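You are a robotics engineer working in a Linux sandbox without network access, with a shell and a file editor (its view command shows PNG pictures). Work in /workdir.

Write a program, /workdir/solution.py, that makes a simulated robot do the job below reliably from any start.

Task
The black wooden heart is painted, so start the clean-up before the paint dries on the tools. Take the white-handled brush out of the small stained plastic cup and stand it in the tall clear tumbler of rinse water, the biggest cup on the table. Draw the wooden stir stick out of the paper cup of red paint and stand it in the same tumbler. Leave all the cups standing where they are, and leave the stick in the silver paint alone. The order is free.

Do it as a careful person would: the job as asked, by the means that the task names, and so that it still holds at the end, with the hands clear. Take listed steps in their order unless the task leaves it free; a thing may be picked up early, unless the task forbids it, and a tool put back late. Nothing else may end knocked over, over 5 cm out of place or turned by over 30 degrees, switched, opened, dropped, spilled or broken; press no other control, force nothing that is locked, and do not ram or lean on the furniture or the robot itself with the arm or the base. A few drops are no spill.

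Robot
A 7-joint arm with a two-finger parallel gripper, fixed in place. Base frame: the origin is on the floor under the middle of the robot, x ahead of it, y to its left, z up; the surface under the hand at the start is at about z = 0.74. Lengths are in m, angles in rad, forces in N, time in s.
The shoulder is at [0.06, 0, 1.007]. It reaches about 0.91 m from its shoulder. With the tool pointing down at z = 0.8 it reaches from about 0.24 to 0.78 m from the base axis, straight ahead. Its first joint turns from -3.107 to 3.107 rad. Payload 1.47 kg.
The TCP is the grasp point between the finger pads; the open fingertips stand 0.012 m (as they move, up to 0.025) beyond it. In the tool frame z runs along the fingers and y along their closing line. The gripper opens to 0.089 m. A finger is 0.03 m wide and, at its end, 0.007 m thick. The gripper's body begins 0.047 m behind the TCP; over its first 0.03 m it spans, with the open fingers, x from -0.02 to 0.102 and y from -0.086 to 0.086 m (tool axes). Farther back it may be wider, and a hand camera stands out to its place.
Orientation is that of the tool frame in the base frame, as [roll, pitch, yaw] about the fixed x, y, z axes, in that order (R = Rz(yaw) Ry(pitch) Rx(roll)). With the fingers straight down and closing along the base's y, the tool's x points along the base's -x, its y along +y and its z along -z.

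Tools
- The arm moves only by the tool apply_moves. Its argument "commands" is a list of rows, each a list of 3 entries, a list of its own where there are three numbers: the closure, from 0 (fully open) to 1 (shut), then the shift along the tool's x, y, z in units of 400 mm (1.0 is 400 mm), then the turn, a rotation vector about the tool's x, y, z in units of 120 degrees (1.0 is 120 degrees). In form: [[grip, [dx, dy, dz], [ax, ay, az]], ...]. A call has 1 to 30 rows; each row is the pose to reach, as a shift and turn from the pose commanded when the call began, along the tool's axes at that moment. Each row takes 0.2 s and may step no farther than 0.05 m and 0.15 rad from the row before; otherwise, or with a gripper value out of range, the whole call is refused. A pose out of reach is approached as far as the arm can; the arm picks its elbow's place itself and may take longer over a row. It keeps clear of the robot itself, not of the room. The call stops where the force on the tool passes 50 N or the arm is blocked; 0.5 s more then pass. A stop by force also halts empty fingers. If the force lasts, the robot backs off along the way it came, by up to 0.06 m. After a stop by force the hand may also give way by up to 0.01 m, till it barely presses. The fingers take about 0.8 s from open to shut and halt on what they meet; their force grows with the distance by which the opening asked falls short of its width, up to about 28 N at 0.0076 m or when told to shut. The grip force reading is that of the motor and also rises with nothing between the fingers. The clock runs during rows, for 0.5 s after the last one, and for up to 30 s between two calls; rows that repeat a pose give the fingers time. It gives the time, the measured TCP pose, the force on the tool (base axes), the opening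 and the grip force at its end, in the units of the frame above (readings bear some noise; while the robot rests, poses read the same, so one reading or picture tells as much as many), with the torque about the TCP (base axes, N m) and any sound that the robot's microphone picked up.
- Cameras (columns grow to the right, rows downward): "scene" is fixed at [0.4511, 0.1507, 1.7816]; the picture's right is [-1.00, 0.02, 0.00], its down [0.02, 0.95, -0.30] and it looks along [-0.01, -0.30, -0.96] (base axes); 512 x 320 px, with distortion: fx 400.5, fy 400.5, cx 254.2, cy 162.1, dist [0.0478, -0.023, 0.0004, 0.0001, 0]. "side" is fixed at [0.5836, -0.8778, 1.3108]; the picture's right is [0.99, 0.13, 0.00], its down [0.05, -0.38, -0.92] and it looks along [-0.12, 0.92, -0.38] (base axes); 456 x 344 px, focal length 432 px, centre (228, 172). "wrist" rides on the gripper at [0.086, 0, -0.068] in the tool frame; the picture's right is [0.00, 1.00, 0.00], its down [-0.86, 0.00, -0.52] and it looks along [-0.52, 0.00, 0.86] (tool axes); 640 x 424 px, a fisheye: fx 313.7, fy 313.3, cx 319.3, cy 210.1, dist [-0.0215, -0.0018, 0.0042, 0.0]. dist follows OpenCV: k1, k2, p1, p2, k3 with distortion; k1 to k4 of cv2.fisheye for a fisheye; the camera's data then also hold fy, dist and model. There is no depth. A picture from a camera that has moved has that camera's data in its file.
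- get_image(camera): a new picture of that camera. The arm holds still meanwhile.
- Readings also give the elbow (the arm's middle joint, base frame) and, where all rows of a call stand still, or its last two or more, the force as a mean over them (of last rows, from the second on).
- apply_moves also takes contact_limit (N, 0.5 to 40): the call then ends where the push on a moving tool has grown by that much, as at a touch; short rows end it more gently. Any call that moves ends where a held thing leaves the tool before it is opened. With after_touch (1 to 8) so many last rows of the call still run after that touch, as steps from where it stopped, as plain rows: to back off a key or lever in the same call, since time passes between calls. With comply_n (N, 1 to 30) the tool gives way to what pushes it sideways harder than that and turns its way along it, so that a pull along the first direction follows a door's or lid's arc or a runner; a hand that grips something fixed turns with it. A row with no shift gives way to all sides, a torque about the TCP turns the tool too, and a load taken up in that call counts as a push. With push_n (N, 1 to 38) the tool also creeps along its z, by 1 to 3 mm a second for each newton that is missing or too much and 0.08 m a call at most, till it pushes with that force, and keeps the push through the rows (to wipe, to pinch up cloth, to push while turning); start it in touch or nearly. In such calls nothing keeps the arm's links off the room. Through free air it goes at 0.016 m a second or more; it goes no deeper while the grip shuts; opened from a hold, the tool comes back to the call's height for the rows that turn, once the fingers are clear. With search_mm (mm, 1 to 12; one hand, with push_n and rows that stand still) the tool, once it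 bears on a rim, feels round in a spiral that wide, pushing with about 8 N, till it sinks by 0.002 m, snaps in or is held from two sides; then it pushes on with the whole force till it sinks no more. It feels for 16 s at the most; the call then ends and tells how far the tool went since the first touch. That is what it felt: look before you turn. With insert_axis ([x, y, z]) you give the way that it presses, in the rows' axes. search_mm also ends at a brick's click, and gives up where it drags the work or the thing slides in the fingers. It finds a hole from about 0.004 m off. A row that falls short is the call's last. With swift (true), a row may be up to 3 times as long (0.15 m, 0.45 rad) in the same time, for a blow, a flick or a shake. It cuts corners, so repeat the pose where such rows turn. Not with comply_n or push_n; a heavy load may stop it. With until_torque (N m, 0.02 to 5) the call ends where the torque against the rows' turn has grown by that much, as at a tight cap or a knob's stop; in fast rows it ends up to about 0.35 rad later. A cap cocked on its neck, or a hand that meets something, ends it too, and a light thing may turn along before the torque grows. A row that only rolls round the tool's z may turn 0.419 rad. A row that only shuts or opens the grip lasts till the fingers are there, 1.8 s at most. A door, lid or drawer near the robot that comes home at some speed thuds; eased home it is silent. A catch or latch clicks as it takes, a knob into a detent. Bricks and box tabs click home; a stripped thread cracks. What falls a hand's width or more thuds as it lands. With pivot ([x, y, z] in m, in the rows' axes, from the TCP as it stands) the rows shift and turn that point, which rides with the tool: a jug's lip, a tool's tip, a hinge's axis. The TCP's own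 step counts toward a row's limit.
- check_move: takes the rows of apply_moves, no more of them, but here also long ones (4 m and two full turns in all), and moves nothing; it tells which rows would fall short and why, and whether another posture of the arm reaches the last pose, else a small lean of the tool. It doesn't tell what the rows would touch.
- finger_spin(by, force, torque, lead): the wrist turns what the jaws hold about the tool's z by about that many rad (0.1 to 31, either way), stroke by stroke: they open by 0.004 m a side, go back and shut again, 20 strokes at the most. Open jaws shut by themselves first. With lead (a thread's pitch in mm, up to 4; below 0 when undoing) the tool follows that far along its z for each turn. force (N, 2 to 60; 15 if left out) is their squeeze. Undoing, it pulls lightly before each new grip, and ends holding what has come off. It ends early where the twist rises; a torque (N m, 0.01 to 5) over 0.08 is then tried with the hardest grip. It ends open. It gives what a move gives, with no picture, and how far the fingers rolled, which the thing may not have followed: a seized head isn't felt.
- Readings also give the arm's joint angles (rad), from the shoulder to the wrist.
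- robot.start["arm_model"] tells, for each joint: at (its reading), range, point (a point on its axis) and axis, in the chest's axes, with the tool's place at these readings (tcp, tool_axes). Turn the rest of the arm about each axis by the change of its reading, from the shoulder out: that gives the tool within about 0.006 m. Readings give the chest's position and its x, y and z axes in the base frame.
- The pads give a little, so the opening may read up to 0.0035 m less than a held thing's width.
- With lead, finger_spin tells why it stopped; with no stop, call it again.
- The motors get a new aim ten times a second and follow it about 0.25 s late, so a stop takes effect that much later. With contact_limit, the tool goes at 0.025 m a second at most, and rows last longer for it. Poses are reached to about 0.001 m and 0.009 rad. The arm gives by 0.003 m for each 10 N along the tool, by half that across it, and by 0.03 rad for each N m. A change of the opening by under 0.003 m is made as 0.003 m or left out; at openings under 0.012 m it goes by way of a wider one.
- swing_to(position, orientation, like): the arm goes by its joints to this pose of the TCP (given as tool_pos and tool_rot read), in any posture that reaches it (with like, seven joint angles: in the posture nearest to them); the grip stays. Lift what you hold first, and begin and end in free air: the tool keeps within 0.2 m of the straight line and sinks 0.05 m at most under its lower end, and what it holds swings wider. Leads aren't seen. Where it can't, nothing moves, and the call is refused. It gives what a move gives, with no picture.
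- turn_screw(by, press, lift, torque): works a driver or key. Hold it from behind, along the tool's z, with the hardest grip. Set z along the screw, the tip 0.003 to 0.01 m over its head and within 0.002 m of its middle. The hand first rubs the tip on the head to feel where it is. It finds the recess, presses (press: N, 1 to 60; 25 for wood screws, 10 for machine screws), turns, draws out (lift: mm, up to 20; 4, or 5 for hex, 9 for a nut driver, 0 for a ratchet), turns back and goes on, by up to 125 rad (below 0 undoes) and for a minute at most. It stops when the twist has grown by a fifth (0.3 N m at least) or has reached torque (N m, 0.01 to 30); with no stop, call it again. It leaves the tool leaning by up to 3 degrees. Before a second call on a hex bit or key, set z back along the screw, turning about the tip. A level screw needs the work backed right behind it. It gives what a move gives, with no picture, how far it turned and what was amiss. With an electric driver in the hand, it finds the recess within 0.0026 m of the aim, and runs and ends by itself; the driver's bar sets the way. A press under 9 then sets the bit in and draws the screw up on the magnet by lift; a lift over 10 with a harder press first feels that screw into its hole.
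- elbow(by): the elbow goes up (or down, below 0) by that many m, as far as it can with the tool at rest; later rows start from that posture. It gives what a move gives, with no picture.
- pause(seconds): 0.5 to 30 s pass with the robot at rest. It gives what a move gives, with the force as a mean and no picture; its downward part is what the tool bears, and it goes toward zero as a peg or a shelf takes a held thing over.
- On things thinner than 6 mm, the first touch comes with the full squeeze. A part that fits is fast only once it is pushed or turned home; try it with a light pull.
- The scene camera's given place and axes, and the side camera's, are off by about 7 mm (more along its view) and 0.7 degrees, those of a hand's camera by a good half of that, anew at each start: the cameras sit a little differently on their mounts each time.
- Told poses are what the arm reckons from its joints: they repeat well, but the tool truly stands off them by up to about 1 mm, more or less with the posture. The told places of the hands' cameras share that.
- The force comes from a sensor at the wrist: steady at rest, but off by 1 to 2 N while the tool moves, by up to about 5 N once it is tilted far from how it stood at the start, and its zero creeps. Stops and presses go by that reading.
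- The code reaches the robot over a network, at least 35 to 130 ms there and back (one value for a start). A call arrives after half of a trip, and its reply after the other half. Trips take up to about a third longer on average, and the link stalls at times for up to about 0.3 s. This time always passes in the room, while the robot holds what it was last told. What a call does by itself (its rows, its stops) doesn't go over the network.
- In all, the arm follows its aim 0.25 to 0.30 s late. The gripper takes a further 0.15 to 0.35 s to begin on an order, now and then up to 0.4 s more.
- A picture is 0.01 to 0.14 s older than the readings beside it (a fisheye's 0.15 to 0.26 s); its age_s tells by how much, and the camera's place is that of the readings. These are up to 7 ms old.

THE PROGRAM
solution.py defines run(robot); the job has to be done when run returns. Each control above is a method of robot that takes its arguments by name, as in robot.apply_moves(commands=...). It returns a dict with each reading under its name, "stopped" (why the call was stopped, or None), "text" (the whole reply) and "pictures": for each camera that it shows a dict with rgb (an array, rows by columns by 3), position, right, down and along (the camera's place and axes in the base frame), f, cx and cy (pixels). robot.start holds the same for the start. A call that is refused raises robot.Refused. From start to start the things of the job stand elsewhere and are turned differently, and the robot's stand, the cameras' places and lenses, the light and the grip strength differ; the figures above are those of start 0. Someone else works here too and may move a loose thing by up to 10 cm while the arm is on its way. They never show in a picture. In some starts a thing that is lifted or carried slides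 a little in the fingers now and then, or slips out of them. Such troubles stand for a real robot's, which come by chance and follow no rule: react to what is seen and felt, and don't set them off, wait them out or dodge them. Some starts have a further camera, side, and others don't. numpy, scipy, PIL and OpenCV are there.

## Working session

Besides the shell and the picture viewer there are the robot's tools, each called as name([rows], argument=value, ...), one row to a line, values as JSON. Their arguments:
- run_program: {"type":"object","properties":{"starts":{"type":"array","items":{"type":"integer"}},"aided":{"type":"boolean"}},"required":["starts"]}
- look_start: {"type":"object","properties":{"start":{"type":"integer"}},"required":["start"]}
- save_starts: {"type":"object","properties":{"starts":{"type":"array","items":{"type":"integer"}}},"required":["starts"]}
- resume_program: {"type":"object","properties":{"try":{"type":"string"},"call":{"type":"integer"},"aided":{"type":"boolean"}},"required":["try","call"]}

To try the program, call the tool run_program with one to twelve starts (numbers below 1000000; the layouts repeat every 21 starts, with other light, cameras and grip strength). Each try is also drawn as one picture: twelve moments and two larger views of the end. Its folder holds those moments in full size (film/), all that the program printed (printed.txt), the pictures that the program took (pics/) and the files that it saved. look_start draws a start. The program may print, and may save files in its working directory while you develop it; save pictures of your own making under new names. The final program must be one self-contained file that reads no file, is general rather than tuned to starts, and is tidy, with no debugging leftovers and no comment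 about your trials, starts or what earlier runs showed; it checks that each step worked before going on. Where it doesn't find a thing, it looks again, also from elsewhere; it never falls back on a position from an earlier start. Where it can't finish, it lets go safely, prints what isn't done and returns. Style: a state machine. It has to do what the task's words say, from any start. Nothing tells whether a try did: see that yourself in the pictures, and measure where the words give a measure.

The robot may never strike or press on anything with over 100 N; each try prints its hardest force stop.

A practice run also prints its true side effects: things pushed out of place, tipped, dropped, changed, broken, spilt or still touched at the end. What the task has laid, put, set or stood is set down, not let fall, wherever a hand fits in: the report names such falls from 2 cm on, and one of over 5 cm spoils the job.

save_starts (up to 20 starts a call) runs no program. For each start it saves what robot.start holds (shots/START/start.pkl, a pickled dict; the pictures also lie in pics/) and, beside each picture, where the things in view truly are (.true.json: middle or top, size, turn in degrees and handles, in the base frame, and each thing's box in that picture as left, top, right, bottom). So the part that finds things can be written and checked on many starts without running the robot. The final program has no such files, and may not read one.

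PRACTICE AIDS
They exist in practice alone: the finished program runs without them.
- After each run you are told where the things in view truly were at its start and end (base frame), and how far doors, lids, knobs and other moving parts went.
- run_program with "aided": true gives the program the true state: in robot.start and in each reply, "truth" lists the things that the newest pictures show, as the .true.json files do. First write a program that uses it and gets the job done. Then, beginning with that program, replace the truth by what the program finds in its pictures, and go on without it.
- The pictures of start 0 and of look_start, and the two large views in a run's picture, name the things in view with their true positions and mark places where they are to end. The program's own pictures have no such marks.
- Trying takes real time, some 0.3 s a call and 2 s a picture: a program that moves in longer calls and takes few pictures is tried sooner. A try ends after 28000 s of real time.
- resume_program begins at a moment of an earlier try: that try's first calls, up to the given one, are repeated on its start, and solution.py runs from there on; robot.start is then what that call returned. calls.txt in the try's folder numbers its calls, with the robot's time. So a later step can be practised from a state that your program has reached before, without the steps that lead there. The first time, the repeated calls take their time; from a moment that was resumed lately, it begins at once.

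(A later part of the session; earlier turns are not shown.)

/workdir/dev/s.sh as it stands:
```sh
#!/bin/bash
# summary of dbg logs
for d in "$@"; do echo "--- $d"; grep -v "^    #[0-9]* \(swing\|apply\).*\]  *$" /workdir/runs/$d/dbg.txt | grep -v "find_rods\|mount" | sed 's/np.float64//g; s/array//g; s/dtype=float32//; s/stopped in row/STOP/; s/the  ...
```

```bash
cd /workdir && cat src/30_view.py src/40_find.py
```

```text
# ----- The hand and its pictures -----

def fingertip_reach(opening):
    """How far the fingertips stand beyond the TCP; they swing on links as the gripper shuts."""
    return np.sqrt(0.055 ** 2 - (opening / 2 - 0.009) ** 2) - 0.030


def hand_boxes(opening):
    """The hand, wrist and camera as boxes in the tool frame, each (x from, to, y from, to, z from, to)."""
    gap, tip = opening / 2, fingertip_reach(opening)
    side = [(-0.015, 0.015, gap, gap + 0.007, tip - 0.012, tip),
            (-0.016, 0.016, gap, gap + 0.012, tip - 0.040, tip - 0.012),
            (-0.018, 0.018, gap, gap + 0.024, tip - 0.055, tip - 0.040),
            (-0.019, 0.019, gap, gap + 0.036, tip - 0.070, tip - 0.052),
            (-0.020, 0.020, 0.0, 0.062 + 0.55 * gap, -0.100, -0.047)]
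    mirrored = [(x0, x1, -y1, -y0, z0, z1) for x0, x1, y0, y1, z0, z1 in side]
    return side + mirrored + [(-0.030, 0.030, -0.055, 0.055, -0.100, -0.062),
                              (-0.040, 0.040, -0.055, 0.055, -0.250, -0.100),
                              (-0.065, -0.040, -0.030, 0.030, -0.145, -0.100),
                              (-0.075, 0.075, -0.075, 0.075, -0.300, -0.200),
                              (0.060, 0.110, -0.025, 0.025, -0.100, -0.047)]


def box_points(boxes, spacing):
    """Points on the faces of the boxes."""
    points = []
    for box in boxes:
        ticks = [np.linspace(a, b, 2 + int((b - a) / spacing)) for a, b in zip(box[::2], box[1::2])]
        grid = np.stack(np.meshgrid(*ticks, indexing="ij"), -1)
        inside = np.zeros(grid.shape[:3], bool)
        inside[1:-1, 1:-1, 1:-1] = True
        points.append(grid[~inside])
    return np.vstack(points)


def ramp(value, low, high):
    return np.clip((value - low) / (high - low), 0, 1)


def disc(diameter):
    return cv2.getStructuringElement(cv2.MORPH_ELLIPSE, (diameter, diameter))


class View:
    """One picture of the wrist camera: its geometry, and maps of what the pixels look like."""

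    def __init__(self, picture, pos, rot, opening, mount_shift=np.zeros(3)):
        self.picture, self.pos, self.rot, self.opening = picture, pos, rot, opening
        self.eye = np.array(picture["position"]) + rot @ mount_shift
        self.axes = np.array([picture["right"], picture["down"], picture["along"]], float)
        self.shape = picture["rgb"].shape[:2]

    def project(self, points):
        """Pixel columns and rows of points in the base frame."""
        camera = self.picture
        local = (np.float32(points) - np.float32(self.eye)) @ np.float32(self.axes.T)
        radius = np.hypot(local[..., 0], local[..., 1]) + 1e-9
        angle = np.arctan2(radius, local[..., 2])
        square = np.minimum(angle * angle, 2)
        k1, k2, k3, k4 = (float(k) for k in camera["dist"])
        scale = angle * (1 + square * (k1 + square * (k2 + square * (k3 + square * k4)))) / radius
        return (float(camera["cx"]) + float(camera["f"]) * scale * local[..., 0],
                float(camera["cy"]) + float(camera["fy"]) * scale * local[..., 1])

    def sample(self, image, points):
        """Values of a map at points in the base frame; zero outside the picture."""
        cols, rows = self.project(points)
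        pad = -cols.size % 1024
        maps = [np.pad(a.ravel(), (0, pad)).reshape(-1, 1024) for a in (cols, rows)]
        values = cv2.remap(image, *maps, cv2.INTER_LINEAR)
        return values.reshape(-1, *image.shape[2:])[:cols.size].reshape(cols.shape + image.shape[2:])

    @cached_property
    def seen(self):
        """1 where the picture shows the room, 0 on the hand and outside the lens's circle."""
        mask = np.zeros(self.shape, np.uint8)
        cv2.circle(mask, (int(self.picture["cx"]), int(self.picture["cy"])), int(1.02 * self.picture["f"]), 1, -1)
        mask[int(0.92 * self.shape[0]):] = 0
        for box in hand_boxes(self.opening)[:11]:
            corners = np.column_stack(self.project(self.pos + box_points([box], 1) @ self.rot.T))
            cv2.fillConvexPoly(mask, cv2.convexHull(np.round(corners).astype(np.int32)), 0)
        return cv2.erode(mask, disc(7)).astype(np.float32)

    @cached_property
    def colours(self):
        """Logarithms of brightness, red over green and green over blue, all zero for the table's paper."""
        rgb = cv2.GaussianBlur(self.picture["rgb"].astype(np.float32), (0, 0), 0.7) + 6
        pixels = rgb[self.seen > 0][::5]
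        level = pixels.mean(1)
        paper = np.median(pixels[level > 0.8 * np.percentile(level, 95)], axis=0)
        red, green, blue = np.log(rgb / paper).transpose(2, 0, 1)
        return np.log((rgb / paper).mean(2)), red - green, green - blue

    @cached_property
    def bare(self):
        """1 on wide, even, pale stretches of the picture and the shadows' edges between them: the bare table."""
        light, warm, yellow = self.colours
        slope = np.hypot(*np.gradient(cv2.GaussianBlur(light, (0, 0), 1.1)))
        pale = (light > -0.9) & (np.hypot(warm, yellow) < 0.3) & (self.seen > 0)
        labels = ndimage.label(cv2.morphologyEx(np.uint8(pale & (slope < 0.013)), cv2.MORPH_OPEN, disc(7)))[0]
        wide = np.float32((np.bincount(labels.ravel()) > 5000)[labels] & (labels > 0))
        return cv2.morphologyEx(wide, cv2.MORPH_CLOSE, disc(13)) * (pale & (slope < 0.026))

    @cached_property
    def stick_maps(self):
        """Channels: how wood-coloured a pixel is, whether it may be the stick's wood, or its red paint, and seen."""
        _, warm, yellow = self.colours
        blue_cast = cv2.blur(cv2.morphologyEx(warm, cv2.MORPH_OPEN, disc(15)), (5, 5)).clip(-0.12, 0)
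        warm = warm - blue_cast
        wood = 1.5 * np.clip(np.minimum(warm, yellow), 0, 0.3) * (1 - ramp(np.maximum(warm, yellow), 0.5, 0.75))
        red = ramp(warm - np.maximum(yellow, 0), 0.15, 0.5)
        return np.dstack([wood, ramp(wood, 0.03, 0.12), red, self.seen])

    @cached_property
    def brush_maps(self):
        """Channels: how bright a pixel is, whether it may be the white handle, or the thin black neck, and seen."""
        light, warm, yellow = self.colours
        grey = 1 - ramp(np.hypot(warm, yellow), 0.25, 0.45)
        thin = ramp(cv2.morphologyEx(np.exp(light), cv2.MORPH_BLACKHAT, disc(19)), 0.08, 0.22)
        return np.dstack([light, grey * ramp(light, -0.7, -0.35),
                          grey * thin * ramp(-light, 0.35, 0.8), self.seen])


def find_mount_shift(views):
    """How far the camera sits from its told place, from where the open fingertips appear; None if unseen."""
    view = views[0]
    darkness = 1 - ramp(np.exp(np.max([v.colours[0] for v in views], 0)), 0.3, 0.6)
    corners = np.array([[0.0145, side * (view.opening / 2 + 0.0035), 0.012] for side in (-1, 1)])
    corners = view.pos + corners @ view.rot.T
    found = []
    for col, row in np.column_stack(view.project(corners)).astype(int):
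        window = darkness[row - 45:row + 50, col - 60:col + 60]
        labels = ndimage.label(ndimage.binary_opening(window > 0.5, np.ones((3, 5))))[0]
        finger = labels == np.bincount(labels[-1], minlength=2)[1:].argmax() + 1
        top = finger.any(1).argmax()
        if top < 3 or not 6 <= finger[top + 2].sum() <= 28:
            return None
        tip = (window * ndimage.binary_dilation(finger, iterations=2))[top - 3:top + 4]
        middle = ndimage.center_of_mass(tip)[1]
        edge = top + 3.5 - tip[:, int(middle) - 2:int(middle) + 4].sum(0).mean()
        found.append((col - 60 + middle, row - 45 + edge))
    fit = optimize.least_squares(
        lambda shift: (np.column_stack(view.project(corners - view.rot @ shift)) - found).ravel(),
        np.full(3, 1e-3), diff_step=0.1, x_scale=1e-3)
    return fit.x if np.linalg.norm(fit.x) < 0.03 and np.abs(fit.fun).max() < 4 else None
# ----- Finding the tools, the tumbler and what is in the way -----

@dataclass(frozen=True)
class Kind:
    """A tool: a pale shaft from its top on, then a mark (paint or neck). Lengths count from the top."""
    name: str
    length: float
    width: float
    shaft: float
    mark: tuple
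    grip: float
    flat: bool
    maps: str
    shaded: float  # how much a shaft that looks darker than the table counts
    faintest: float  # the least evidence that counts inside the tumbler, where little else looks like the tool


STICK = Kind("stir stick", length=0.114, width=0.010, shaft=0.059, mark=(0.064, 0.090), grip=0.012, flat=True,
             maps="stick_maps", shaded=0.0, faintest=0.05)
BRUSH = Kind("brush", length=0.160, width=0.008, shaft=0.091, mark=(0.095, 0.114), grip=0.022, flat=False,
             maps="brush_maps", shaded=0.8, faintest=0.13)
RIM_RADIUS, RIM_HEIGHT, BOTTOM_RADIUS, BOTTOM_HEIGHT = 0.043, 0.110, 0.033, 0.004
WATER_RADIUS, WATER_HEIGHTS = 0.038, (0.026, 0.036, 0.046)
TALLEST = 0.19
SURE, LIKELY, POSSIBLE = 0.45, 0.36, 0.24  # scores of a tool in pictures
WORKSPACE = (0.1, 1.0, -0.85, 0.85)


@dataclass
class Rod:
    """Where a tool is: its top end and the direction from its foot to its top."""
    kind: Kind
    top: np.ndarray
    axis: np.ndarray
    score: float = 0.0

    def point(self, from_top):
        return self.top - np.multiply.outer(from_top, self.axis)

    foot = property(lambda self: self.point(self.kind.length))
    middle = property(lambda self: self.point(self.kind.length / 2))
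    lies = property(lambda self: self.top[2] < TABLE + 0.025)

    def line(self):
        return self.point(np.linspace(0, self.kind.length, 25))

    def transformed(self, pos, rot=np.eye(3)):
        return Rod(self.kind, pos + rot @ self.top, rot @ self.axis, self.score)

    def stands_in(self, tumbler):
        offset = self.foot - tumbler
        return np.hypot(*offset[:2]) < RIM_RADIUS + 0.005 and offset[2] < 0.03 and self.axis[2] > 0.6


def best_first(rods):
    return sorted(rods, key=lambda rod: -rod.score)


def soft(value, scale):
    value = np.maximum(value, 0)
    return value / (value + scale)


def rod_evidence(kind, view, tops, axes):
    """For many guesses of a tool: how well its shaft, mark and end show in a view, and how much is in view."""
    along = np.r_[np.linspace(0.003, kind.shaft - 0.003, 12), np.linspace(*kind.mark, 4), -0.003, -0.007]
    across = np.array([-0.75, -0.25, 0, 0.25, 0.75]) * kind.width
    spine = tops[:, None] - along[:, None] * axes[:, None]
    sideways = np.cross(axes, unit(tops - view.eye))
    values = view.sample(getattr(view, kind.maps), spine[:, :, None] + across[:, None] * unit(sideways)[:, None, None])
    level, looks, mark, seen = np.moveaxis(values, -1, 0)
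    seen = seen.min(2) * ramp(np.linalg.norm(sideways, axis=1, keepdims=True), 0.08, 0.25)
    inner = np.float32([0, 0.15, 0.7, 0.15, 0])
    contrast = (level @ inner)[..., None] - level[..., ::4]
    bright, dark = (np.sqrt(soft(side, 0.08).prod(2)) for side in (contrast, -contrast - 0.01))
    ridge = np.maximum(bright, kind.shaded * dark) * (looks @ inner) * seen
    shaft = ridge[:, :12].sum(1) / np.maximum(seen[:, :12].sum(1), 6)
    marked = ((mark @ inner) * (1 - kind.shaded * (1 - ramp(dark, 0.2, 0.7))) * seen)[:, 12:16].mean(1)
    return shaft, marked, ridge[:, 16:].mean(1), seen[:, :12].mean(1)


def rod_score(kind, views, tops, axes, mark_weight=0.85):
    """Agreement of the three best views with each guess, from 0 to about 0.8; it takes two to score fully."""
    evidence = np.stack([rod_evidence(kind, view, tops, axes) for view in views], 1)
    best = np.argsort(-evidence[0] * (0.25 + evidence[1]) - 1e-3 * evidence[3], axis=0)[:3]
    shaft, marked, beyond, seen = np.take_along_axis(evidence, best[None], 1)
    weight = seen / np.maximum(seen.sum(0), 1.9)
    shaft, beyond = (shaft * weight).sum(0), (beyond * weight).sum(0)
    marked = np.sort(marked, axis=0)[-2:].mean(0)
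    lowest = np.minimum(tops[:, 2], tops[:, 2] - kind.length * axes[:, 2]) - TABLE
    unsupported = np.abs(lowest - np.clip(lowest, -0.008, 0.065))
    return (shaft - 0.25 * beyond) * (1 - mark_weight * (1 - marked)) - 20 * unsupported


def refine_rod(rod, views):
    """Improve a guess by a random search that narrows round by round and heeds the mark more and more."""
    random = np.random.default_rng(0)
    half = rod.kind.shaft / 2
    middle, axis = rod.point(half), rod.axis
    for spread, mark_weight in zip(np.geomspace(0.0035, 0.0004, 10), np.linspace(0.3, 1.2, 10).clip(0, 0.85)):
        middles = middle + spread * (random.normal(size=(160, 3)) + 2 * random.normal(size=(160, 1)) * axis)
        axes = unit(axis + 0.7 * spread / half * random.normal(size=(160, 3)))
        middles[0], axes[0] = middle, axis
        scores = rod_score(rod.kind, views, middles + half * axes, axes, mark_weight)
        best = np.argsort(-scores)[:4]
        middle, axis = middles[best].mean(0), unit(axes[best].mean(0))
    return Rod(rod.kind, middle + half * axis, axis, scores[best].mean())


def refine_best(guesses, views):
    """The best few of many guesses, improved, best first."""
    for keep in (25, 8):
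        guesses = [refine_rod(guess, views) for guess in best_first(guesses)[:keep]]
    return best_first(guesses)


def lattice(area, step, heights):
    """Points over an area (x from, to, y from, to), indexed by x, y and height."""
    ticks = np.arange(area[0], area[1], step), np.arange(area[2], area[3], step), np.atleast_1d(heights)
    return np.stack(np.meshgrid(*ticks, indexing="ij"), -1).astype(np.float32)


def around(point, reach):
    return point[0] - reach, point[0] + reach, point[1] - reach, point[1] + reach


def joint_map(kind, view):
    """How much each pixel looks like the place where a tool's shaft meets its mark."""
    level, looks, mark, seen = cv2.split(getattr(view, kind.maps))
    bright, dark = (cv2.morphologyEx(level, way, disc(15)) for way in (cv2.MORPH_TOPHAT, cv2.MORPH_BLACKHAT))
    ridge = cv2.blur(soft(np.maximum(bright, 0.5 * kind.shaded * dark) - 0.02, 0.1) * looks * seen, (3, 3))
    joint = np.zeros_like(ridge)
    for way in heading(np.arange(32) * np.pi / 16)[:, :2]:
        shaft = sum(np.roll(ridge, np.round(pixels * way).astype(int), (0, 1)) for pixels in range(3, 28, 4)) / 7
        marked = sum(np.roll(mark, np.round(pixels * way).astype(int), (0, 1)) for pixels in (-2, -5)) / 2
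        joint = np.maximum(joint, shaft * shaft * marked)
    return np.dstack([cv2.GaussianBlur(np.sqrt(joint), (0, 0), 1.2) * seen, seen])


def emptiness(views, points):
    """1 for the points through which some picture shows the bare table."""
    return np.max([view.sample(view.bare, points) for view in views], 0)


def find_rods(kind, views, area, earlier=()):
    """Likely places of a tool in an area, best first: lines through points where the views show its mark begin.

    With earlier pictures, only points on the table that were empty in them count.
    """
    points = lattice(area, 0.003, np.arange(TABLE - 0.003, TABLE + (0.012 if earlier else 0.09), 0.003))
    votes, count = np.moveaxis(sum(view.sample(joint_map(kind, view), points) for view in views), -1, 0)
    volume = votes / np.maximum(count, 2) * (emptiness(earlier, points) if earlier else 1)
    seeds = np.argwhere((volume == ndimage.maximum_filter(volume, 5)) & (volume > 0.1))
    seeds = seeds[np.argsort(-volume[tuple(seeds.T)])[:50]]
    rise = np.linspace(0, 1, 900) ** 1.2
    axes = heading(2.39996 * np.arange(len(rise))) * np.sqrt(1 - rise ** 2)[:, None] + np.outer(rise, UP)
    guesses = []
    for point in points[tuple(seeds.T)]:
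        tops = point + (kind.shaft + 0.002) * axes
        scores = rod_score(kind, views, tops, axes, mark_weight=0.3)
        for _ in range(2):
            k = scores.argmax()
            guesses.append(Rod(kind, tops[k], axes[k], scores[k]))
            scores[axes @ axes[k] > 0.9] = -1
    return refine_best(guesses, views)


def shafts_and_marks(rod, views):
    return np.hstack([rod_evidence(rod.kind, view, rod.top[None], rod.axis[None])[:2] for view in views])


def find_rod(kind, views, area, least, guess=None, doubted=(), earlier=()):
    """The tool in an area, or None. It takes the least score, the shaft in two views and the mark in one.

    A tool that has fallen scores higher where the earlier pictures showed the table empty.
    """
    rods = find_rods(kind, views, area) + ([refine_rod(guess, views)] if guess else [])
    if earlier:
        rods = [replace(rod, score=rod.score + 0.2 * ramp(emptiness(earlier, rod.line()).mean(), 0.5, 1))
                for rod in rods + find_rods(kind, views, area, earlier)]
    for rod in best_first(rods):
        shafts, marks = shafts_and_marks(rod, views)
        fresh = all(np.linalg.norm(rod.middle - other.middle) > 0.03 for other in doubted if other.kind is kind)
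        if rod.score > least and np.sum(shafts > 0.2) > 1 and marks.max() > 0.5 and (fresh or rod.score > SURE):
            return rod
    return None


def find_standing(kind, views, tumbler):
    """The tool as it stands in the tumbler, or None; the search begins with lines from the bottom to the rim."""
    feet = lattice(around(tumbler, BOTTOM_RADIUS), 0.004, TABLE + BOTTOM_HEIGHT).reshape(-1, 3)
    feet = feet[np.linalg.norm(feet - tumbler, axis=1) < BOTTOM_RADIUS][:, None]
    axes = unit(tumbler + RIM_HEIGHT * UP + (RIM_RADIUS - 0.002) * heading(np.arange(60) * np.pi / 30) - feet)
    tops, axes = (feet + kind.length * axes).reshape(-1, 3), axes.reshape(-1, 3)
    scores = rod_score(kind, views, tops, axes, mark_weight=0.6)
    for rod in refine_best([Rod(kind, *guess) for guess in zip(tops, axes, scores)], views):
        if rod.stands_in(tumbler) and rod.score * shafts_and_marks(rod, views)[1].mean() > kind.faintest:
            return rod
    return None


def find_shift(rod, view):
    """The level shift of a tool that fits one picture best, and how well it fits."""
    shifts = lattice(around((0, 0), 0.024), 0.001, 0).reshape(-1, 3)
    axes = np.tile(rod.axis, (len(shifts), 1))
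    scores = 1.9 * rod_score(rod.kind, [view], rod.top + shifts, axes, mark_weight=0.3)
    best = np.argmax(scores - 3 * np.linalg.norm(shifts, axis=1))
    return shifts[best], scores[best]


def circle_votes(view, area, step, height, radius, water):
    """For each centre in an area: how much of a level circle round it lies on an edge, and is in view.

    The edge of the water is darker inside and has grey within it; the rim's may be of either kind.
    """
    maps = np.dstack([*view.colours, view.seen])
    light, warm, yellow, seen = np.moveaxis(view.sample(maps, lattice(area, step, TABLE + height)[:, :, 0]), -1, 0)
    seen = cv2.erode(np.ascontiguousarray(seen), disc(3))
    dx, dy = np.gradient(ndimage.gaussian_filter(light, 0.0008 / step), step)
    size = int(radius / step) + 5
    x, y = np.mgrid[-size:size + 1, -size:size + 1] * step
    distance, angle = np.hypot(x, y), np.arctan2(y, x)
    ring = np.exp(-0.5 * ((distance - radius) / (0.0008 + 0.3 * step)) ** 2)
    ring /= ring.sum()

    def total(image, kernel):
        return cv2.filter2D((image * seen).astype(np.float32), -1, kernel, borderType=cv2.BORDER_CONSTANT)

    if water:
        strength = np.sqrt(dx * dx + dy * dy + 12 ** 2)
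        votes = total(dx / strength, ring * np.cos(angle)) + total(dy / strength, ring * np.sin(angle))
        grey = (np.hypot(warm, yellow) < 0.25) & (light > -1.1)
        inside = (distance < radius) / np.sum(distance < radius)
        votes *= ramp(total(grey, inside) / (total(1, inside) + 1e-3), 0.5, 0.75)
    else:
        strength = dx * dx + dy * dy + 7 ** 2
        votes = (total((dx * dx - dy * dy) / strength, ring * np.cos(2 * angle))
                 + total(2 * dx * dy / strength, ring * np.sin(2 * angle)))
    return np.array([votes, total(1, ring)])


def tumbler_scores(views, area, step):
    """For each place in an area: how well the views show the tumbler's rim and water there, up to about 0.8."""
    def agreement(*circle):
        votes, count = sum(circle_votes(view, area, step, *circle) for view in views)
        return np.maximum(votes, 0) / np.maximum(count, 0.55 * min(len(views), 3))

    water = np.max([agreement(height, WATER_RADIUS, True) for height in WATER_HEIGHTS], 0)
    return np.sqrt(agreement(RIM_HEIGHT, RIM_RADIUS, False) * cv2.dilate(water, disc(1 + 2 * round(0.004 / step))))


def find_tumblers(views, area):
    """Likely places of the tumbler's foot in a wide area, best first, with their scores."""
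    places, scores = lattice(area, 0.002, TABLE)[:, :, 0], tumbler_scores(views, area, 0.002)
    peaks = scores == ndimage.maximum_filter(scores, 40)
    return sorted(zip(places[peaks].astype(float), scores[peaks]), key=lambda found: -found[1])[:3]


def follow_tumbler(views, tumbler):
    """The best place of the tumbler's foot near its known one, which is favoured, and the score there."""
    area = around(tumbler, 0.17)
    places, scores = lattice(area, 0.001, TABLE).reshape(-1, 3), tumbler_scores(views, area, 0.001).ravel()
    favoured = scores * np.where(np.linalg.norm(places - tumbler, axis=1) < 0.009, 1.3, 1)
    best = favoured.argmax()
    return places[best].astype(float), scores[best]


class Clutter:
    """How likely each place round a point is taken by something, or lies under something.

    A place is free if any picture shows the bare table through it or nothing joins it to the table, and likely
    free if its colour differs from picture to picture.
    """
    STEP = 0.006

    def __init__(self, views, centre):
        self.cells = lattice(around(centre, 0.3), self.STEP, np.arange(TABLE + 0.008, TABLE + TALLEST, self.STEP))
        hidden = sum(view.sample(view.bare, self.cells) for view in views) < 0.99
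        labels = ndimage.label(hidden, np.ones((3, 3, 3)))[0]
        hidden &= np.isin(labels, labels[:, :, 0])
        values = np.array([view.sample(np.dstack([*view.colours, view.seen]), self.cells[hidden]) for view in views])
        colours, seen = values[..., :3] * (0.6, 1, 1), values[..., 3:]
        weights = seen / (seen.sum(0) + 1e-3)
        spread = (np.abs(colours - (colours * weights).sum(0)) * weights).sum(0).max(1)
        self.risk = np.zeros(hidden.shape)
        self.risk[hidden] = 1 - 0.92 * ramp(spread, 0.08, 0.22)
        self.risk = np.maximum.accumulate(self.risk[:, :, ::-1], axis=2)[:, :, ::-1]

    def near(self, points, radius):
        return np.any([np.linalg.norm(self.cells[:, :, 0, :2] - p[:2], axis=-1) < radius for p in points], axis=0)

    def clear(self, points, radius, above):
        self.risk[self.near(points, radius)] *= self.cells[0, 0, :, 2] < above

    def fill(self, points, radius, below):
        self.risk[self.near(points, radius)] = self.cells[0, 0, :, 2] < below

    def crowding(self, points):
        """The risk of each row of points, summed."""
        cells = np.moveaxis((points - self.cells[0, 0, 0]) / self.STEP, -1, 0)
        return ndimage.map_coordinates(ndimage.gaussian_filter(self.risk, 1.7), cells, order=1).sum(-1)
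```

```bash
cd /workdir && cat dev/shim.py dev/slip3.py; dev/s.sh 029_start152 029_start154 | head -230
```

```text
import pickle, builtins, time, traceback
np.set_printoptions(suppress=True,precision=4,linewidth=200)
def dbg(*a):
    with open('dbg.txt','a') as f: builtins.print(*a,file=f)
NAMES={STICK:'red stir stick',BRUSH:'art brush'}
class Spy:
    def __init__(s,r): s.r=r; s.start=r.start; s.Refused=r.Refused; s.T={}; s.last=r.start; s.upd(r.start); s.n=0
    def upd(s,rep):
        tr=rep.get('truth')
        if tr is None: return []
        tr=tr['things'] if isinstance(tr,dict) else tr
        s.T.update({t['name']:t for t in tr}); return tr
    def __getattr__(s,n):
        f=getattr(s.r,n)
        def g(**k):
            s.n+=1
            try: rep=f(**k)
            except s.Refused as e: dbg('    REFUSED',n,str(e)[:200]); raise
            if n=='check_move':
                if 'would fall short' in rep: dbg('    check:',rep['text'][:300])
            elif n=='get_image': s.now=s.upd(rep)
            else:
                s.last=rep
                dbg('    #%d'%s.n,n[:5],rep['time_s'],rep['tool_pos'],np.round(rep['joint angles'],1).tolist(),rep['grip_width'],rep['ft_force'],(rep['stopped'] or '')[:110],rep.get('sound',''))
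            return rep
        return g
def tpose(t,kind):
    az=np.radians(t['yaw']-90); k=np.radians(t['tilt']); u=np.array([np.cos(az)*np.sin(k),np.sin(az)*np.sin(k),np.cos(k)])
    return np.array(t['centre']),u
def run(robot):
    spy=Spy(robot); LOG=[]; G=globals()
    class J(Job):
        def look(s):
            v=Job.look(s); p=dict(v.picture); p.update(truth=spy.now,tool=(v.pos,v.rot),grip=v.opening,tag=s.tag,kind=s.todo[0].name,shift=s.mount_shift,tumbler=s.tumbler,
                 held=None if not s.held else (s.held.top,s.held.axis),rod=None if not s.rods.get(s.kind) else (s.rods[s.kind].top,s.rods[s.kind].axis)); LOG.append(p)
            if s.held:
                t=[t for t in spy.now if t['name']==NAMES[s.kind]]
                if t: dbg('   inhand middle true',v.rot.T@(t[0]['centre']-v.pos),'est',s.held.middle)
            return v
    for st in State:
        if st is State.FINISHED: continue
        def mk(n):
            def f(s):
                s.tag=n; dbg('==',n,s.todo[0].name if s.todo else '',spy.last['time_s'])
                if 'HOOK' in G:
                    r=HOOK(s,n,spy)
                    if r: return r
                r=getattr(Job,n)(s)
                if n=='approach' and s.pick: dbg('   pick z',s.pick.rot[:,2],'x',s.pick.rot[:,0],'slant',np.degrees(np.arccos(-s.pick.rot[:,2]@s.rods[s.kind].axis)).round() if s.todo and s.rods.get(s.kind) else '')
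                if n=='carry' and s.place and s.held: dbg('   place z',s.place.rot[:,2],'x',s.place.rot[:,0],'axis',s.place.rot@s.held.axis,'foot',s.place.down+s.place.rot@s.held.foot-s.tumbler)
                return r
            return f
        setattr(J,st.name.lower(),mk(st.name.lower()))
    def wrap(name,show):
        f=G[name]
        def g(*a,**k):
            t0=time.time(); r=f(*a,**k); dbg('  ',name,'%.1fs'%(time.time()-t0),show(r,*a)); return r
        G[name]=g
    def err(r):
        t=spy.T.get(NAMES[r.kind]); return '%.2f mid %s ax %s'%(r.score,r.middle.round(3),r.axis.round(2))+(' err %s'%(r.middle-t['centre']) if t else '')
    wrap('find_rods',lambda r,*a:[round(float(x.score),2) for x in r[:4]])
    wrap('find_rod',lambda r,*a:(a[0].name,err(r) if r else None))
    wrap('follow_tumbler',lambda r,*a:('%.2f'%r[1],((r[0]-a[1])[:2]*1000).round(),'err',(r[0][:2]-spy.T['rinse cup']['centre'][:2]).round(3)*1000 if 'rinse cup' in spy.T else ''))
    wrap('find_standing',lambda r,*a:(a[0].name,err(r) if r else None))
    wrap('find_shift',lambda r,*a:r)
    wrap('find_mount_shift',lambda r,*a:r)
    wrap('find_tumblers',lambda r,*a:([round(float(x[1]),2) for x in r],r[0][0],r[0][0][:2]-spy.T['rinse cup']['centre'][:2] if 'rinse cup' in spy.T else ''))
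    try: J(spy).run()
    except Exception: dbg(traceback.format_exc()); print('CRASH')
    pickle.dump(LOG,open('log.pkl','wb'))
DONE=set()
def HOOK(s,n,spy):
    a=s.arm; seed=int(spy.start['pictures']['wrist']['rgb'].astype(int).sum())%100003
    rng=np.random.default_rng(seed); kind=STICK; f=rng.choice([0.3,0.45,0.6])
    if n=='carry' and s.kind is kind and not DONE:
        DONE.add(1); dbg('HOOK slip',kind.name,f)
        p=at_height(a.pos+(s.tumbler-a.pos)*f,a.pos[2])
        a.move([(p,a.rot)]); a.set_opening(0.025); a.set_opening(0)
        t=spy.get_image(camera='scene'); dbg(spy.T[NAMES[kind]])
    if n=='locate' and s.kind is BRUSH: s.todo.clear(); return State.CHOOSE
--- 029_start152
== survey stir stick 0.0
 find_rod 6.1s ('stir stick', '0.75 mid [ 0.629 -0.151 0.785] ax [-0.25 -0.52 0.81] err [ 0.0017 0.0027 -0.0056]')
 find_rod 9.3s ('brush', '0.77 mid [ 0.874 -0.065 0.813] ax [-0. 0.48 0.88] err [ 0.0017 0.0025 -0.0009]')
 find_tumblers 2.3s ([0.49, 0.27, 0.24], ([ 0.386, -0.24 , 0.74 ]), ([0.003, 0.003]))
== locate stir stick 9.1
 find_rod 1.5s ('stir stick', '0.78 mid [ 0.627 -0.152 0.787] ax [-0.25 -0.52 0.82] err [-0.0003 0.0024 -0.0044]')
== approach stir stick 23.9
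 find_shift 0.0s (([-0.001, -0.003, 0. ], ), (0.7927113239979399))
 pick z [ 0.1826 0.3854 -0.9045] x [0.3872 0.8174 0.4264] slant 10.0
== grasp stir stick 31.1
== draw stir stick 35.1
== carry stir stick 39.1
HOOK slip stir stick 0.3
{'name': 'red stir stick', 'centre': [0.449, -0.24, 0.741], 'size': [0.01, 0.002, 0.114], 'yaw': -36.0, 'tilt': 90, 'foot_top_z': [0.74, 0.742]}
== confirm stir stick 45.4
 follow_tumbler 0.3s ('0.72', ([-2., -1.]), 'err', ([1., 2.]))
 find_standing 1.6s ('stir stick', None)
== survey stir stick 52.5
 find_rod 6.2s ('stir stick', '0.76 mid [ 0.451 -0.236 0.733] ax [-0.59 -0.81 -0. ] err [ 0.0021 0.0038 -0.0085]')
 find_rod 4.2s ('brush', '0.76 mid [ 0.874 -0.064 0.813] ax [-0.01 0.48 0.87] err [ 0.0016 0.0031 -0.0015]')
 find_tumblers 2.5s ([0.45, 0.27, 0.24], ([ 0.384, -0.238, 0.74 ]), ([0.001, 0.005]))
 follow_tumbler 0.2s ('0.75', ([ 1., -5.]), 'err', ([ 2., -0.]))
== locate stir stick 75.5
 find_rod 1.3s ('stir stick', '0.85 mid [ 0.45 -0.236 0.738] ax [-0.59 -0.81 -0. ] err [ 0.0011 0.0036 -0.0032]')
== approach stir stick 79.8
 find_shift 0.1s (([ 0. , -0.001, 0. ], ), (0.6779305587212243))
 pick z [ 0.253 0.3439 -0.9043] x [-0.5359 -0.7284 -0.4269] slant 65.0
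== grasp stir stick 86.9
 #58 apply 89.2 [0.4259, -0.2858, 0.8134] [-0.6, 0.3, -0.2, 2.2, 0.6, 0.9, 1.0] 0.0355 [-2.2, 0.1, 11.7] STOP 5: the force on the tool passed its limit at 56 N (the readi
== locate stir stick 90.0
 find_rod 1.3s ('stir stick', '0.68 mid [ 0.451 -0.237 0.736] ax [-0.55 -0.83 0.03] err [ 0.0013 0.0037 -0.0049]')
== approach stir stick 98.6
 pick z [ 0.253 0.3439 -0.9043] x [-0.5359 -0.7284 -0.4269] slant 63.0
== locate stir stick 107.0
 find_rod 1.6s ('stir stick', '0.69 mid [ 0.452 -0.239 0.735] ax [-0.53 -0.85 0.02] err [ 0.0012 0.0035 -0.006 ]')
== approach stir stick 114.9
 pick z [ 0.253 0.3439 -0.9043] x [-0.5359 -0.7284 -0.4269] slant 64.0
== locate stir stick 123.4
 find_rod 1.2s ('stir stick', '0.71 mid [ 0.454 -0.239 0.735] ax [-0.5 -0.86 -0. ] err [ 0.0014 0.004 -0.0059]')
== approach stir stick 131.3
 #89 apply 139.7 [0.4231, -0.2918, 0.8258] [-0.9, 0.4, -0.0, 2.0, 0.6, 1.1, 0.8] 0.0355 [0.5, 0.0, -0.2] STOP 5: the force on the tool passed its limit at 50 N (the readi
 pick z [ 0.253 0.3439 -0.9043] x [-0.5359 -0.7284 -0.4269] slant 65.0
== locate stir stick 139.7
 find_rod 1.5s ('stir stick', '0.76 mid [ 0.457 -0.24 0.737] ax [-0.44 -0.9 -0.01] err [ 0.0009 0.0048 -0.0035]')
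== approach stir stick 148.3
 pick z [ 0.253 0.3439 -0.9043] x [-0.5359 -0.7284 -0.4269] slant 65.0
== locate stir stick 155.4
 find_rod 2.0s ('stir stick', '0.75 mid [ 0.458 -0.24 0.739] ax [-0.44 -0.9 -0.02] err [ 0.002 0.0054 -0.0017]')
== approach stir stick 163.4
 pick z [ 0.253 0.3439 -0.9043] x [-0.5359 -0.7284 -0.4269] slant 66.0
== locate stir stick 172.0
 find_rod 1.9s ('stir stick', '0.83 mid [ 0.461 -0.241 0.735] ax [-0.38 -0.93 -0.02] err [ 0.0013 0.0043 -0.0061]')
== approach stir stick 179.8
 find_shift 0.1s (([-0.001, 0.002, 0. ], ), (0.6773504118124642))
 pick z [ 0.2222 0.5457 -0.808 ] x [-0.3047 -0.7483 -0.5892] slant 55.0
== grasp stir stick 188.3
 #122 apply 190.8 [0.4439, -0.2918, 0.8029] [-0.9, 0.5, -0.0, 1.9, 0.6, 1.2, 0.7] 0.036 [-0.2, 0.7, 0.1] STOP 5: the force on the tool passed its limit at 60 N (the readi
== choose brush 191.5
== locate brush 191.5
== choose 191.5
--- 029_start154
== survey stir stick 0.0
 find_rod 6.5s ('stir stick', '0.76 mid [ 0.577 -0.155 0.788] ax [-0.31 -0.45 0.84] err [-0.0002 -0.0006 -0.0031]')
 find_rod 9.5s ('brush', '0.77 mid [ 0.822 -0.068 0.811] ax [0.01 0.49 0.87] err [-0.0002 -0.0012 -0.0026]')
 find_tumblers 2.9s ([0.55, 0.23, 0.19], ([ 0.372, -0.068, 0.74 ]), ([-0.002, 0.001]))
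== locate stir stick 9.7
 find_rod 2.3s ('stir stick', '0.79 mid [ 0.575 -0.152 0.789] ax [-0.24 -0.53 0.81] err [-0.002 0.0017 -0.0025]')
== approach stir stick 24.3
 find_shift 0.0s (([0.001, 0. , 0. ], ), (0.8005136540918637))
 pick z [ 0.1758 0.3949 -0.9017] x [0.3668 0.8238 0.4323] slant 10.0
== grasp stir stick 32.0
== draw stir stick 36.1
== carry stir stick 39.9
HOOK slip stir stick 0.3
{'name': 'red stir stick', 'centre': [0.414, -0.193, 0.741], 'size': [0.01, 0.002, 0.114], 'yaw': -38.0, 'tilt': 90, 'foot_top_z': [0.74, 0.742]}
== confirm stir stick 47.0
 follow_tumbler 0.3s ('0.77', ([1., 1.]), 'err', ([-1., 2.]))
 find_standing 1.6s ('stir stick', None)
== survey stir stick 56.3
 find_rod 6.4s ('stir stick', '0.81 mid [ 0.414 -0.19 0.737] ax [-0.61 -0.79 -0.01] err [-0.0004 0.0033 -0.0044]')
 find_rod 4.1s ('brush', '0.77 mid [ 0.822 -0.067 0.812] ax [-0.01 0.49 0.87] err [ 0.0004 0.0002 -0.0021]')
 find_tumblers 1.4s ([0.54, 0.22, 0.2], ([ 0.372, -0.068, 0.74 ]), ([-0.002, 0.001]))
== locate stir stick 68.4
 find_rod 1.4s ('stir stick', '0.87 mid [ 0.414 -0.19 0.74 ] ax [-0.62 -0.79 -0.03] err [-0.0001 0.0027 -0.0009]')
== approach stir stick 82.4
 find_shift 0.0s (([ 0. , -0.001, 0. ], ), (0.6779322704725417))
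 pick z [ 0.2275 0.2906 -0.9294] x [-0.5729 -0.7318 -0.3691] slant 70.0
== grasp stir stick 91.5
 #55 apply 95.6 [0.394, -0.2169, 0.7685] [-0.7, 0.2, 0.0, 2.5, 0.7, 0.6, 0.9] 0.0357 [0.4, -0.5, 0.4] STOP 5: touch
== draw stir stick 97.2
 #58 apply 99.7 [0.3934, -0.2136, 0.8526] [-0.7, -0.0, 0.0, 2.5, 0.5, 0.8, 1.1] 0.0 [0.1, -0.2, -0.2] STOP 1: the held thing left the tool; the commanded pose is now the 
== confirm stir stick 99.7
 follow_tumbler 0.3s ('0.76', ([1., 1.]), 'err', ([-1., 2.]))
 find_standing 1.6s ('stir stick', None)
== survey stir stick 111.9
 find_rod 5.2s ('stir stick', '0.81 mid [ 0.402 -0.204 0.737] ax [-0.62 -0.79 -0.01] err [-0.0006 0.0033 -0.0038]')
 find_rod 4.2s ('brush', '0.77 mid [ 0.822 -0.066 0.811] ax [-0.01 0.49 0.87] err [ 0.0004 0.0011 -0.0027]')
 find_tumblers 1.4s ([0.54, 0.22, 0.2], ([ 0.372, -0.068, 0.74 ]), ([-0.002, 0.001]))
== locate stir stick 120.8
 find_rod 1.2s ('stir stick', '0.87 mid [ 0.402 -0.203 0.745] ax [-0.61 -0.79 -0.04] err [-0.001 0.0039 0.0035]')
== approach stir stick 135.6
 find_shift 0.0s (([-0.002, -0.005, 0. ], ), (0.6620287199815114))
 pick z [ 0.2311 0.2966 -0.9266] x [-0.5695 -0.7309 -0.376 ] slant 70.0
== grasp stir stick 143.8
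 #86 apply 148.1 [0.3828, -0.2308, 0.7683] [-0.8, 0.2, 0.0, 2.5, 0.7, 0.6, 0.9] 0.0365 [0.5, -0.4, 0.4] STOP 6: touch
== locate stir stick 152.3
 find_rod 1.1s ('stir stick', '0.88 mid [ 0.313 -0.21 0.74 ] ax [-0.62 -0.78 -0.03] err [-0.0004 0.0028 -0.001 ]')
== locate stir stick 161.7
 REFUSED swing_to it found no way there; nothing moved
 REFUSED swing_to it found no way there; nothing moved
 find_rod 1.7s ('stir stick', '0.88 mid [ 0.313 -0.21 0.744] ax [-0.61 -0.79 -0.02] err [0.0003 0.0026 0.0026]')
== approach stir stick 169.6
 find_shift 0.1s (([0., 0., 0.], ), (0.6221153477031784))
 pick z [ 0.2216 0.2869 -0.932 ] x [0.5698 0.7375 0.3625] slant 70.0
== grasp stir stick 179.8
 #110 apply 183.9 [0.2933, -0.2368, 0.7682] [-0.9, 0.1, -0.1, 2.6, 0.6, 0.6, -2.4] 0.0361 [0.1, -0.4, -0.1] STOP 5: touch
== draw stir stick 186.2
== carry stir stick 190.4
 #115 apply 195.5 [0.4386, -0.088, 1.0509] [-1.1, -0.1, 0.8, 1.9, 0.0, 1.6, -0.4] 0.0 [-0.3, -1.0, -0.1] STOP 9: the held thing left the tool; the commanded pose is now t
== confirm stir stick 195.5
 follow_tumbler 0.5s ('0.76', ([1., 1.]), 'err', ([-1., 2.]))
 find_standing 2.1s ('stir stick', None)
== survey stir stick 203.5
 find_rod 7.2s ('stir stick', '0.83 mid [ 0.458 -0.116 0.739] ax [-0.89 -0.45 -0.01] err [ 0.001 0.0028 -0.0024]')
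 find_rod 4.7s ('brush', '0.78 mid [ 0.822 -0.066 0.814] ax [0. 0.49 0.87] err [ 0. 0.0006 -0.0003]')
 find_tumblers 1.5s ([0.54, 0.23, 0.21], ([ 0.372, -0.068, 0.74 ]), ([-0.002, 0.001]))
== locate stir stick 215.4
 find_rod 1.6s ('stir stick', '0.88 mid [ 0.457 -0.117 0.741] ax [-0.9 -0.44 -0.01] err [ 0.0003 0.0019 -0.0003]')
== approach stir stick 231.1
 pick z [ 0.2216 0.2869 -0.932 ] x [0.5698 0.7375 0.3625] slant 72.0
== locate stir stick 240.2
 find_rod 1.7s ('stir stick', '0.88 mid [ 0.458 -0.118 0.743] ax [-0.9 -0.44 -0.02] err [0.001 0.0013 0.0018]')
== approach stir stick 248.7
 find_shift 0.0s (([-0.006, -0.001, 0. ], ), (0.6551258067289987))
 pick z [ 0.3199 0.1577 -0.9342] x [-0.8379 -0.4132 -0.3566] slant 70.0
== grasp stir stick 257.9
 #151 apply 260.1 [0.4201, -0.143, 0.8139] [-0.4, -0.0, -0.1, 2.6, 0.8, 0.5, 1.6] 0.0361 [-0.6, -0.7, 0.7] STOP 4: the force on the tool passed its limit at 61 N (the rea
== locate stir stick 260.9
 find_rod 1.5s ('stir stick', '0.88 mid [ 0.457 -0.117 0.739] ax [-0.9 -0.44 -0. ] err [-0.0005 0.0021 -0.0025]')
== approach stir stick 269.5
 find_shift 0.0s (([ 0.003, -0.001, 0. ], ), (0.6716707641586568))
 pick z [ 0.3107 0.1536 -0.938 ] x [-0.8409 -0.4157 -0.3466] slant 70.0
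== choose brush 278.4
== locate brush 278.4
== choose 278.4
```

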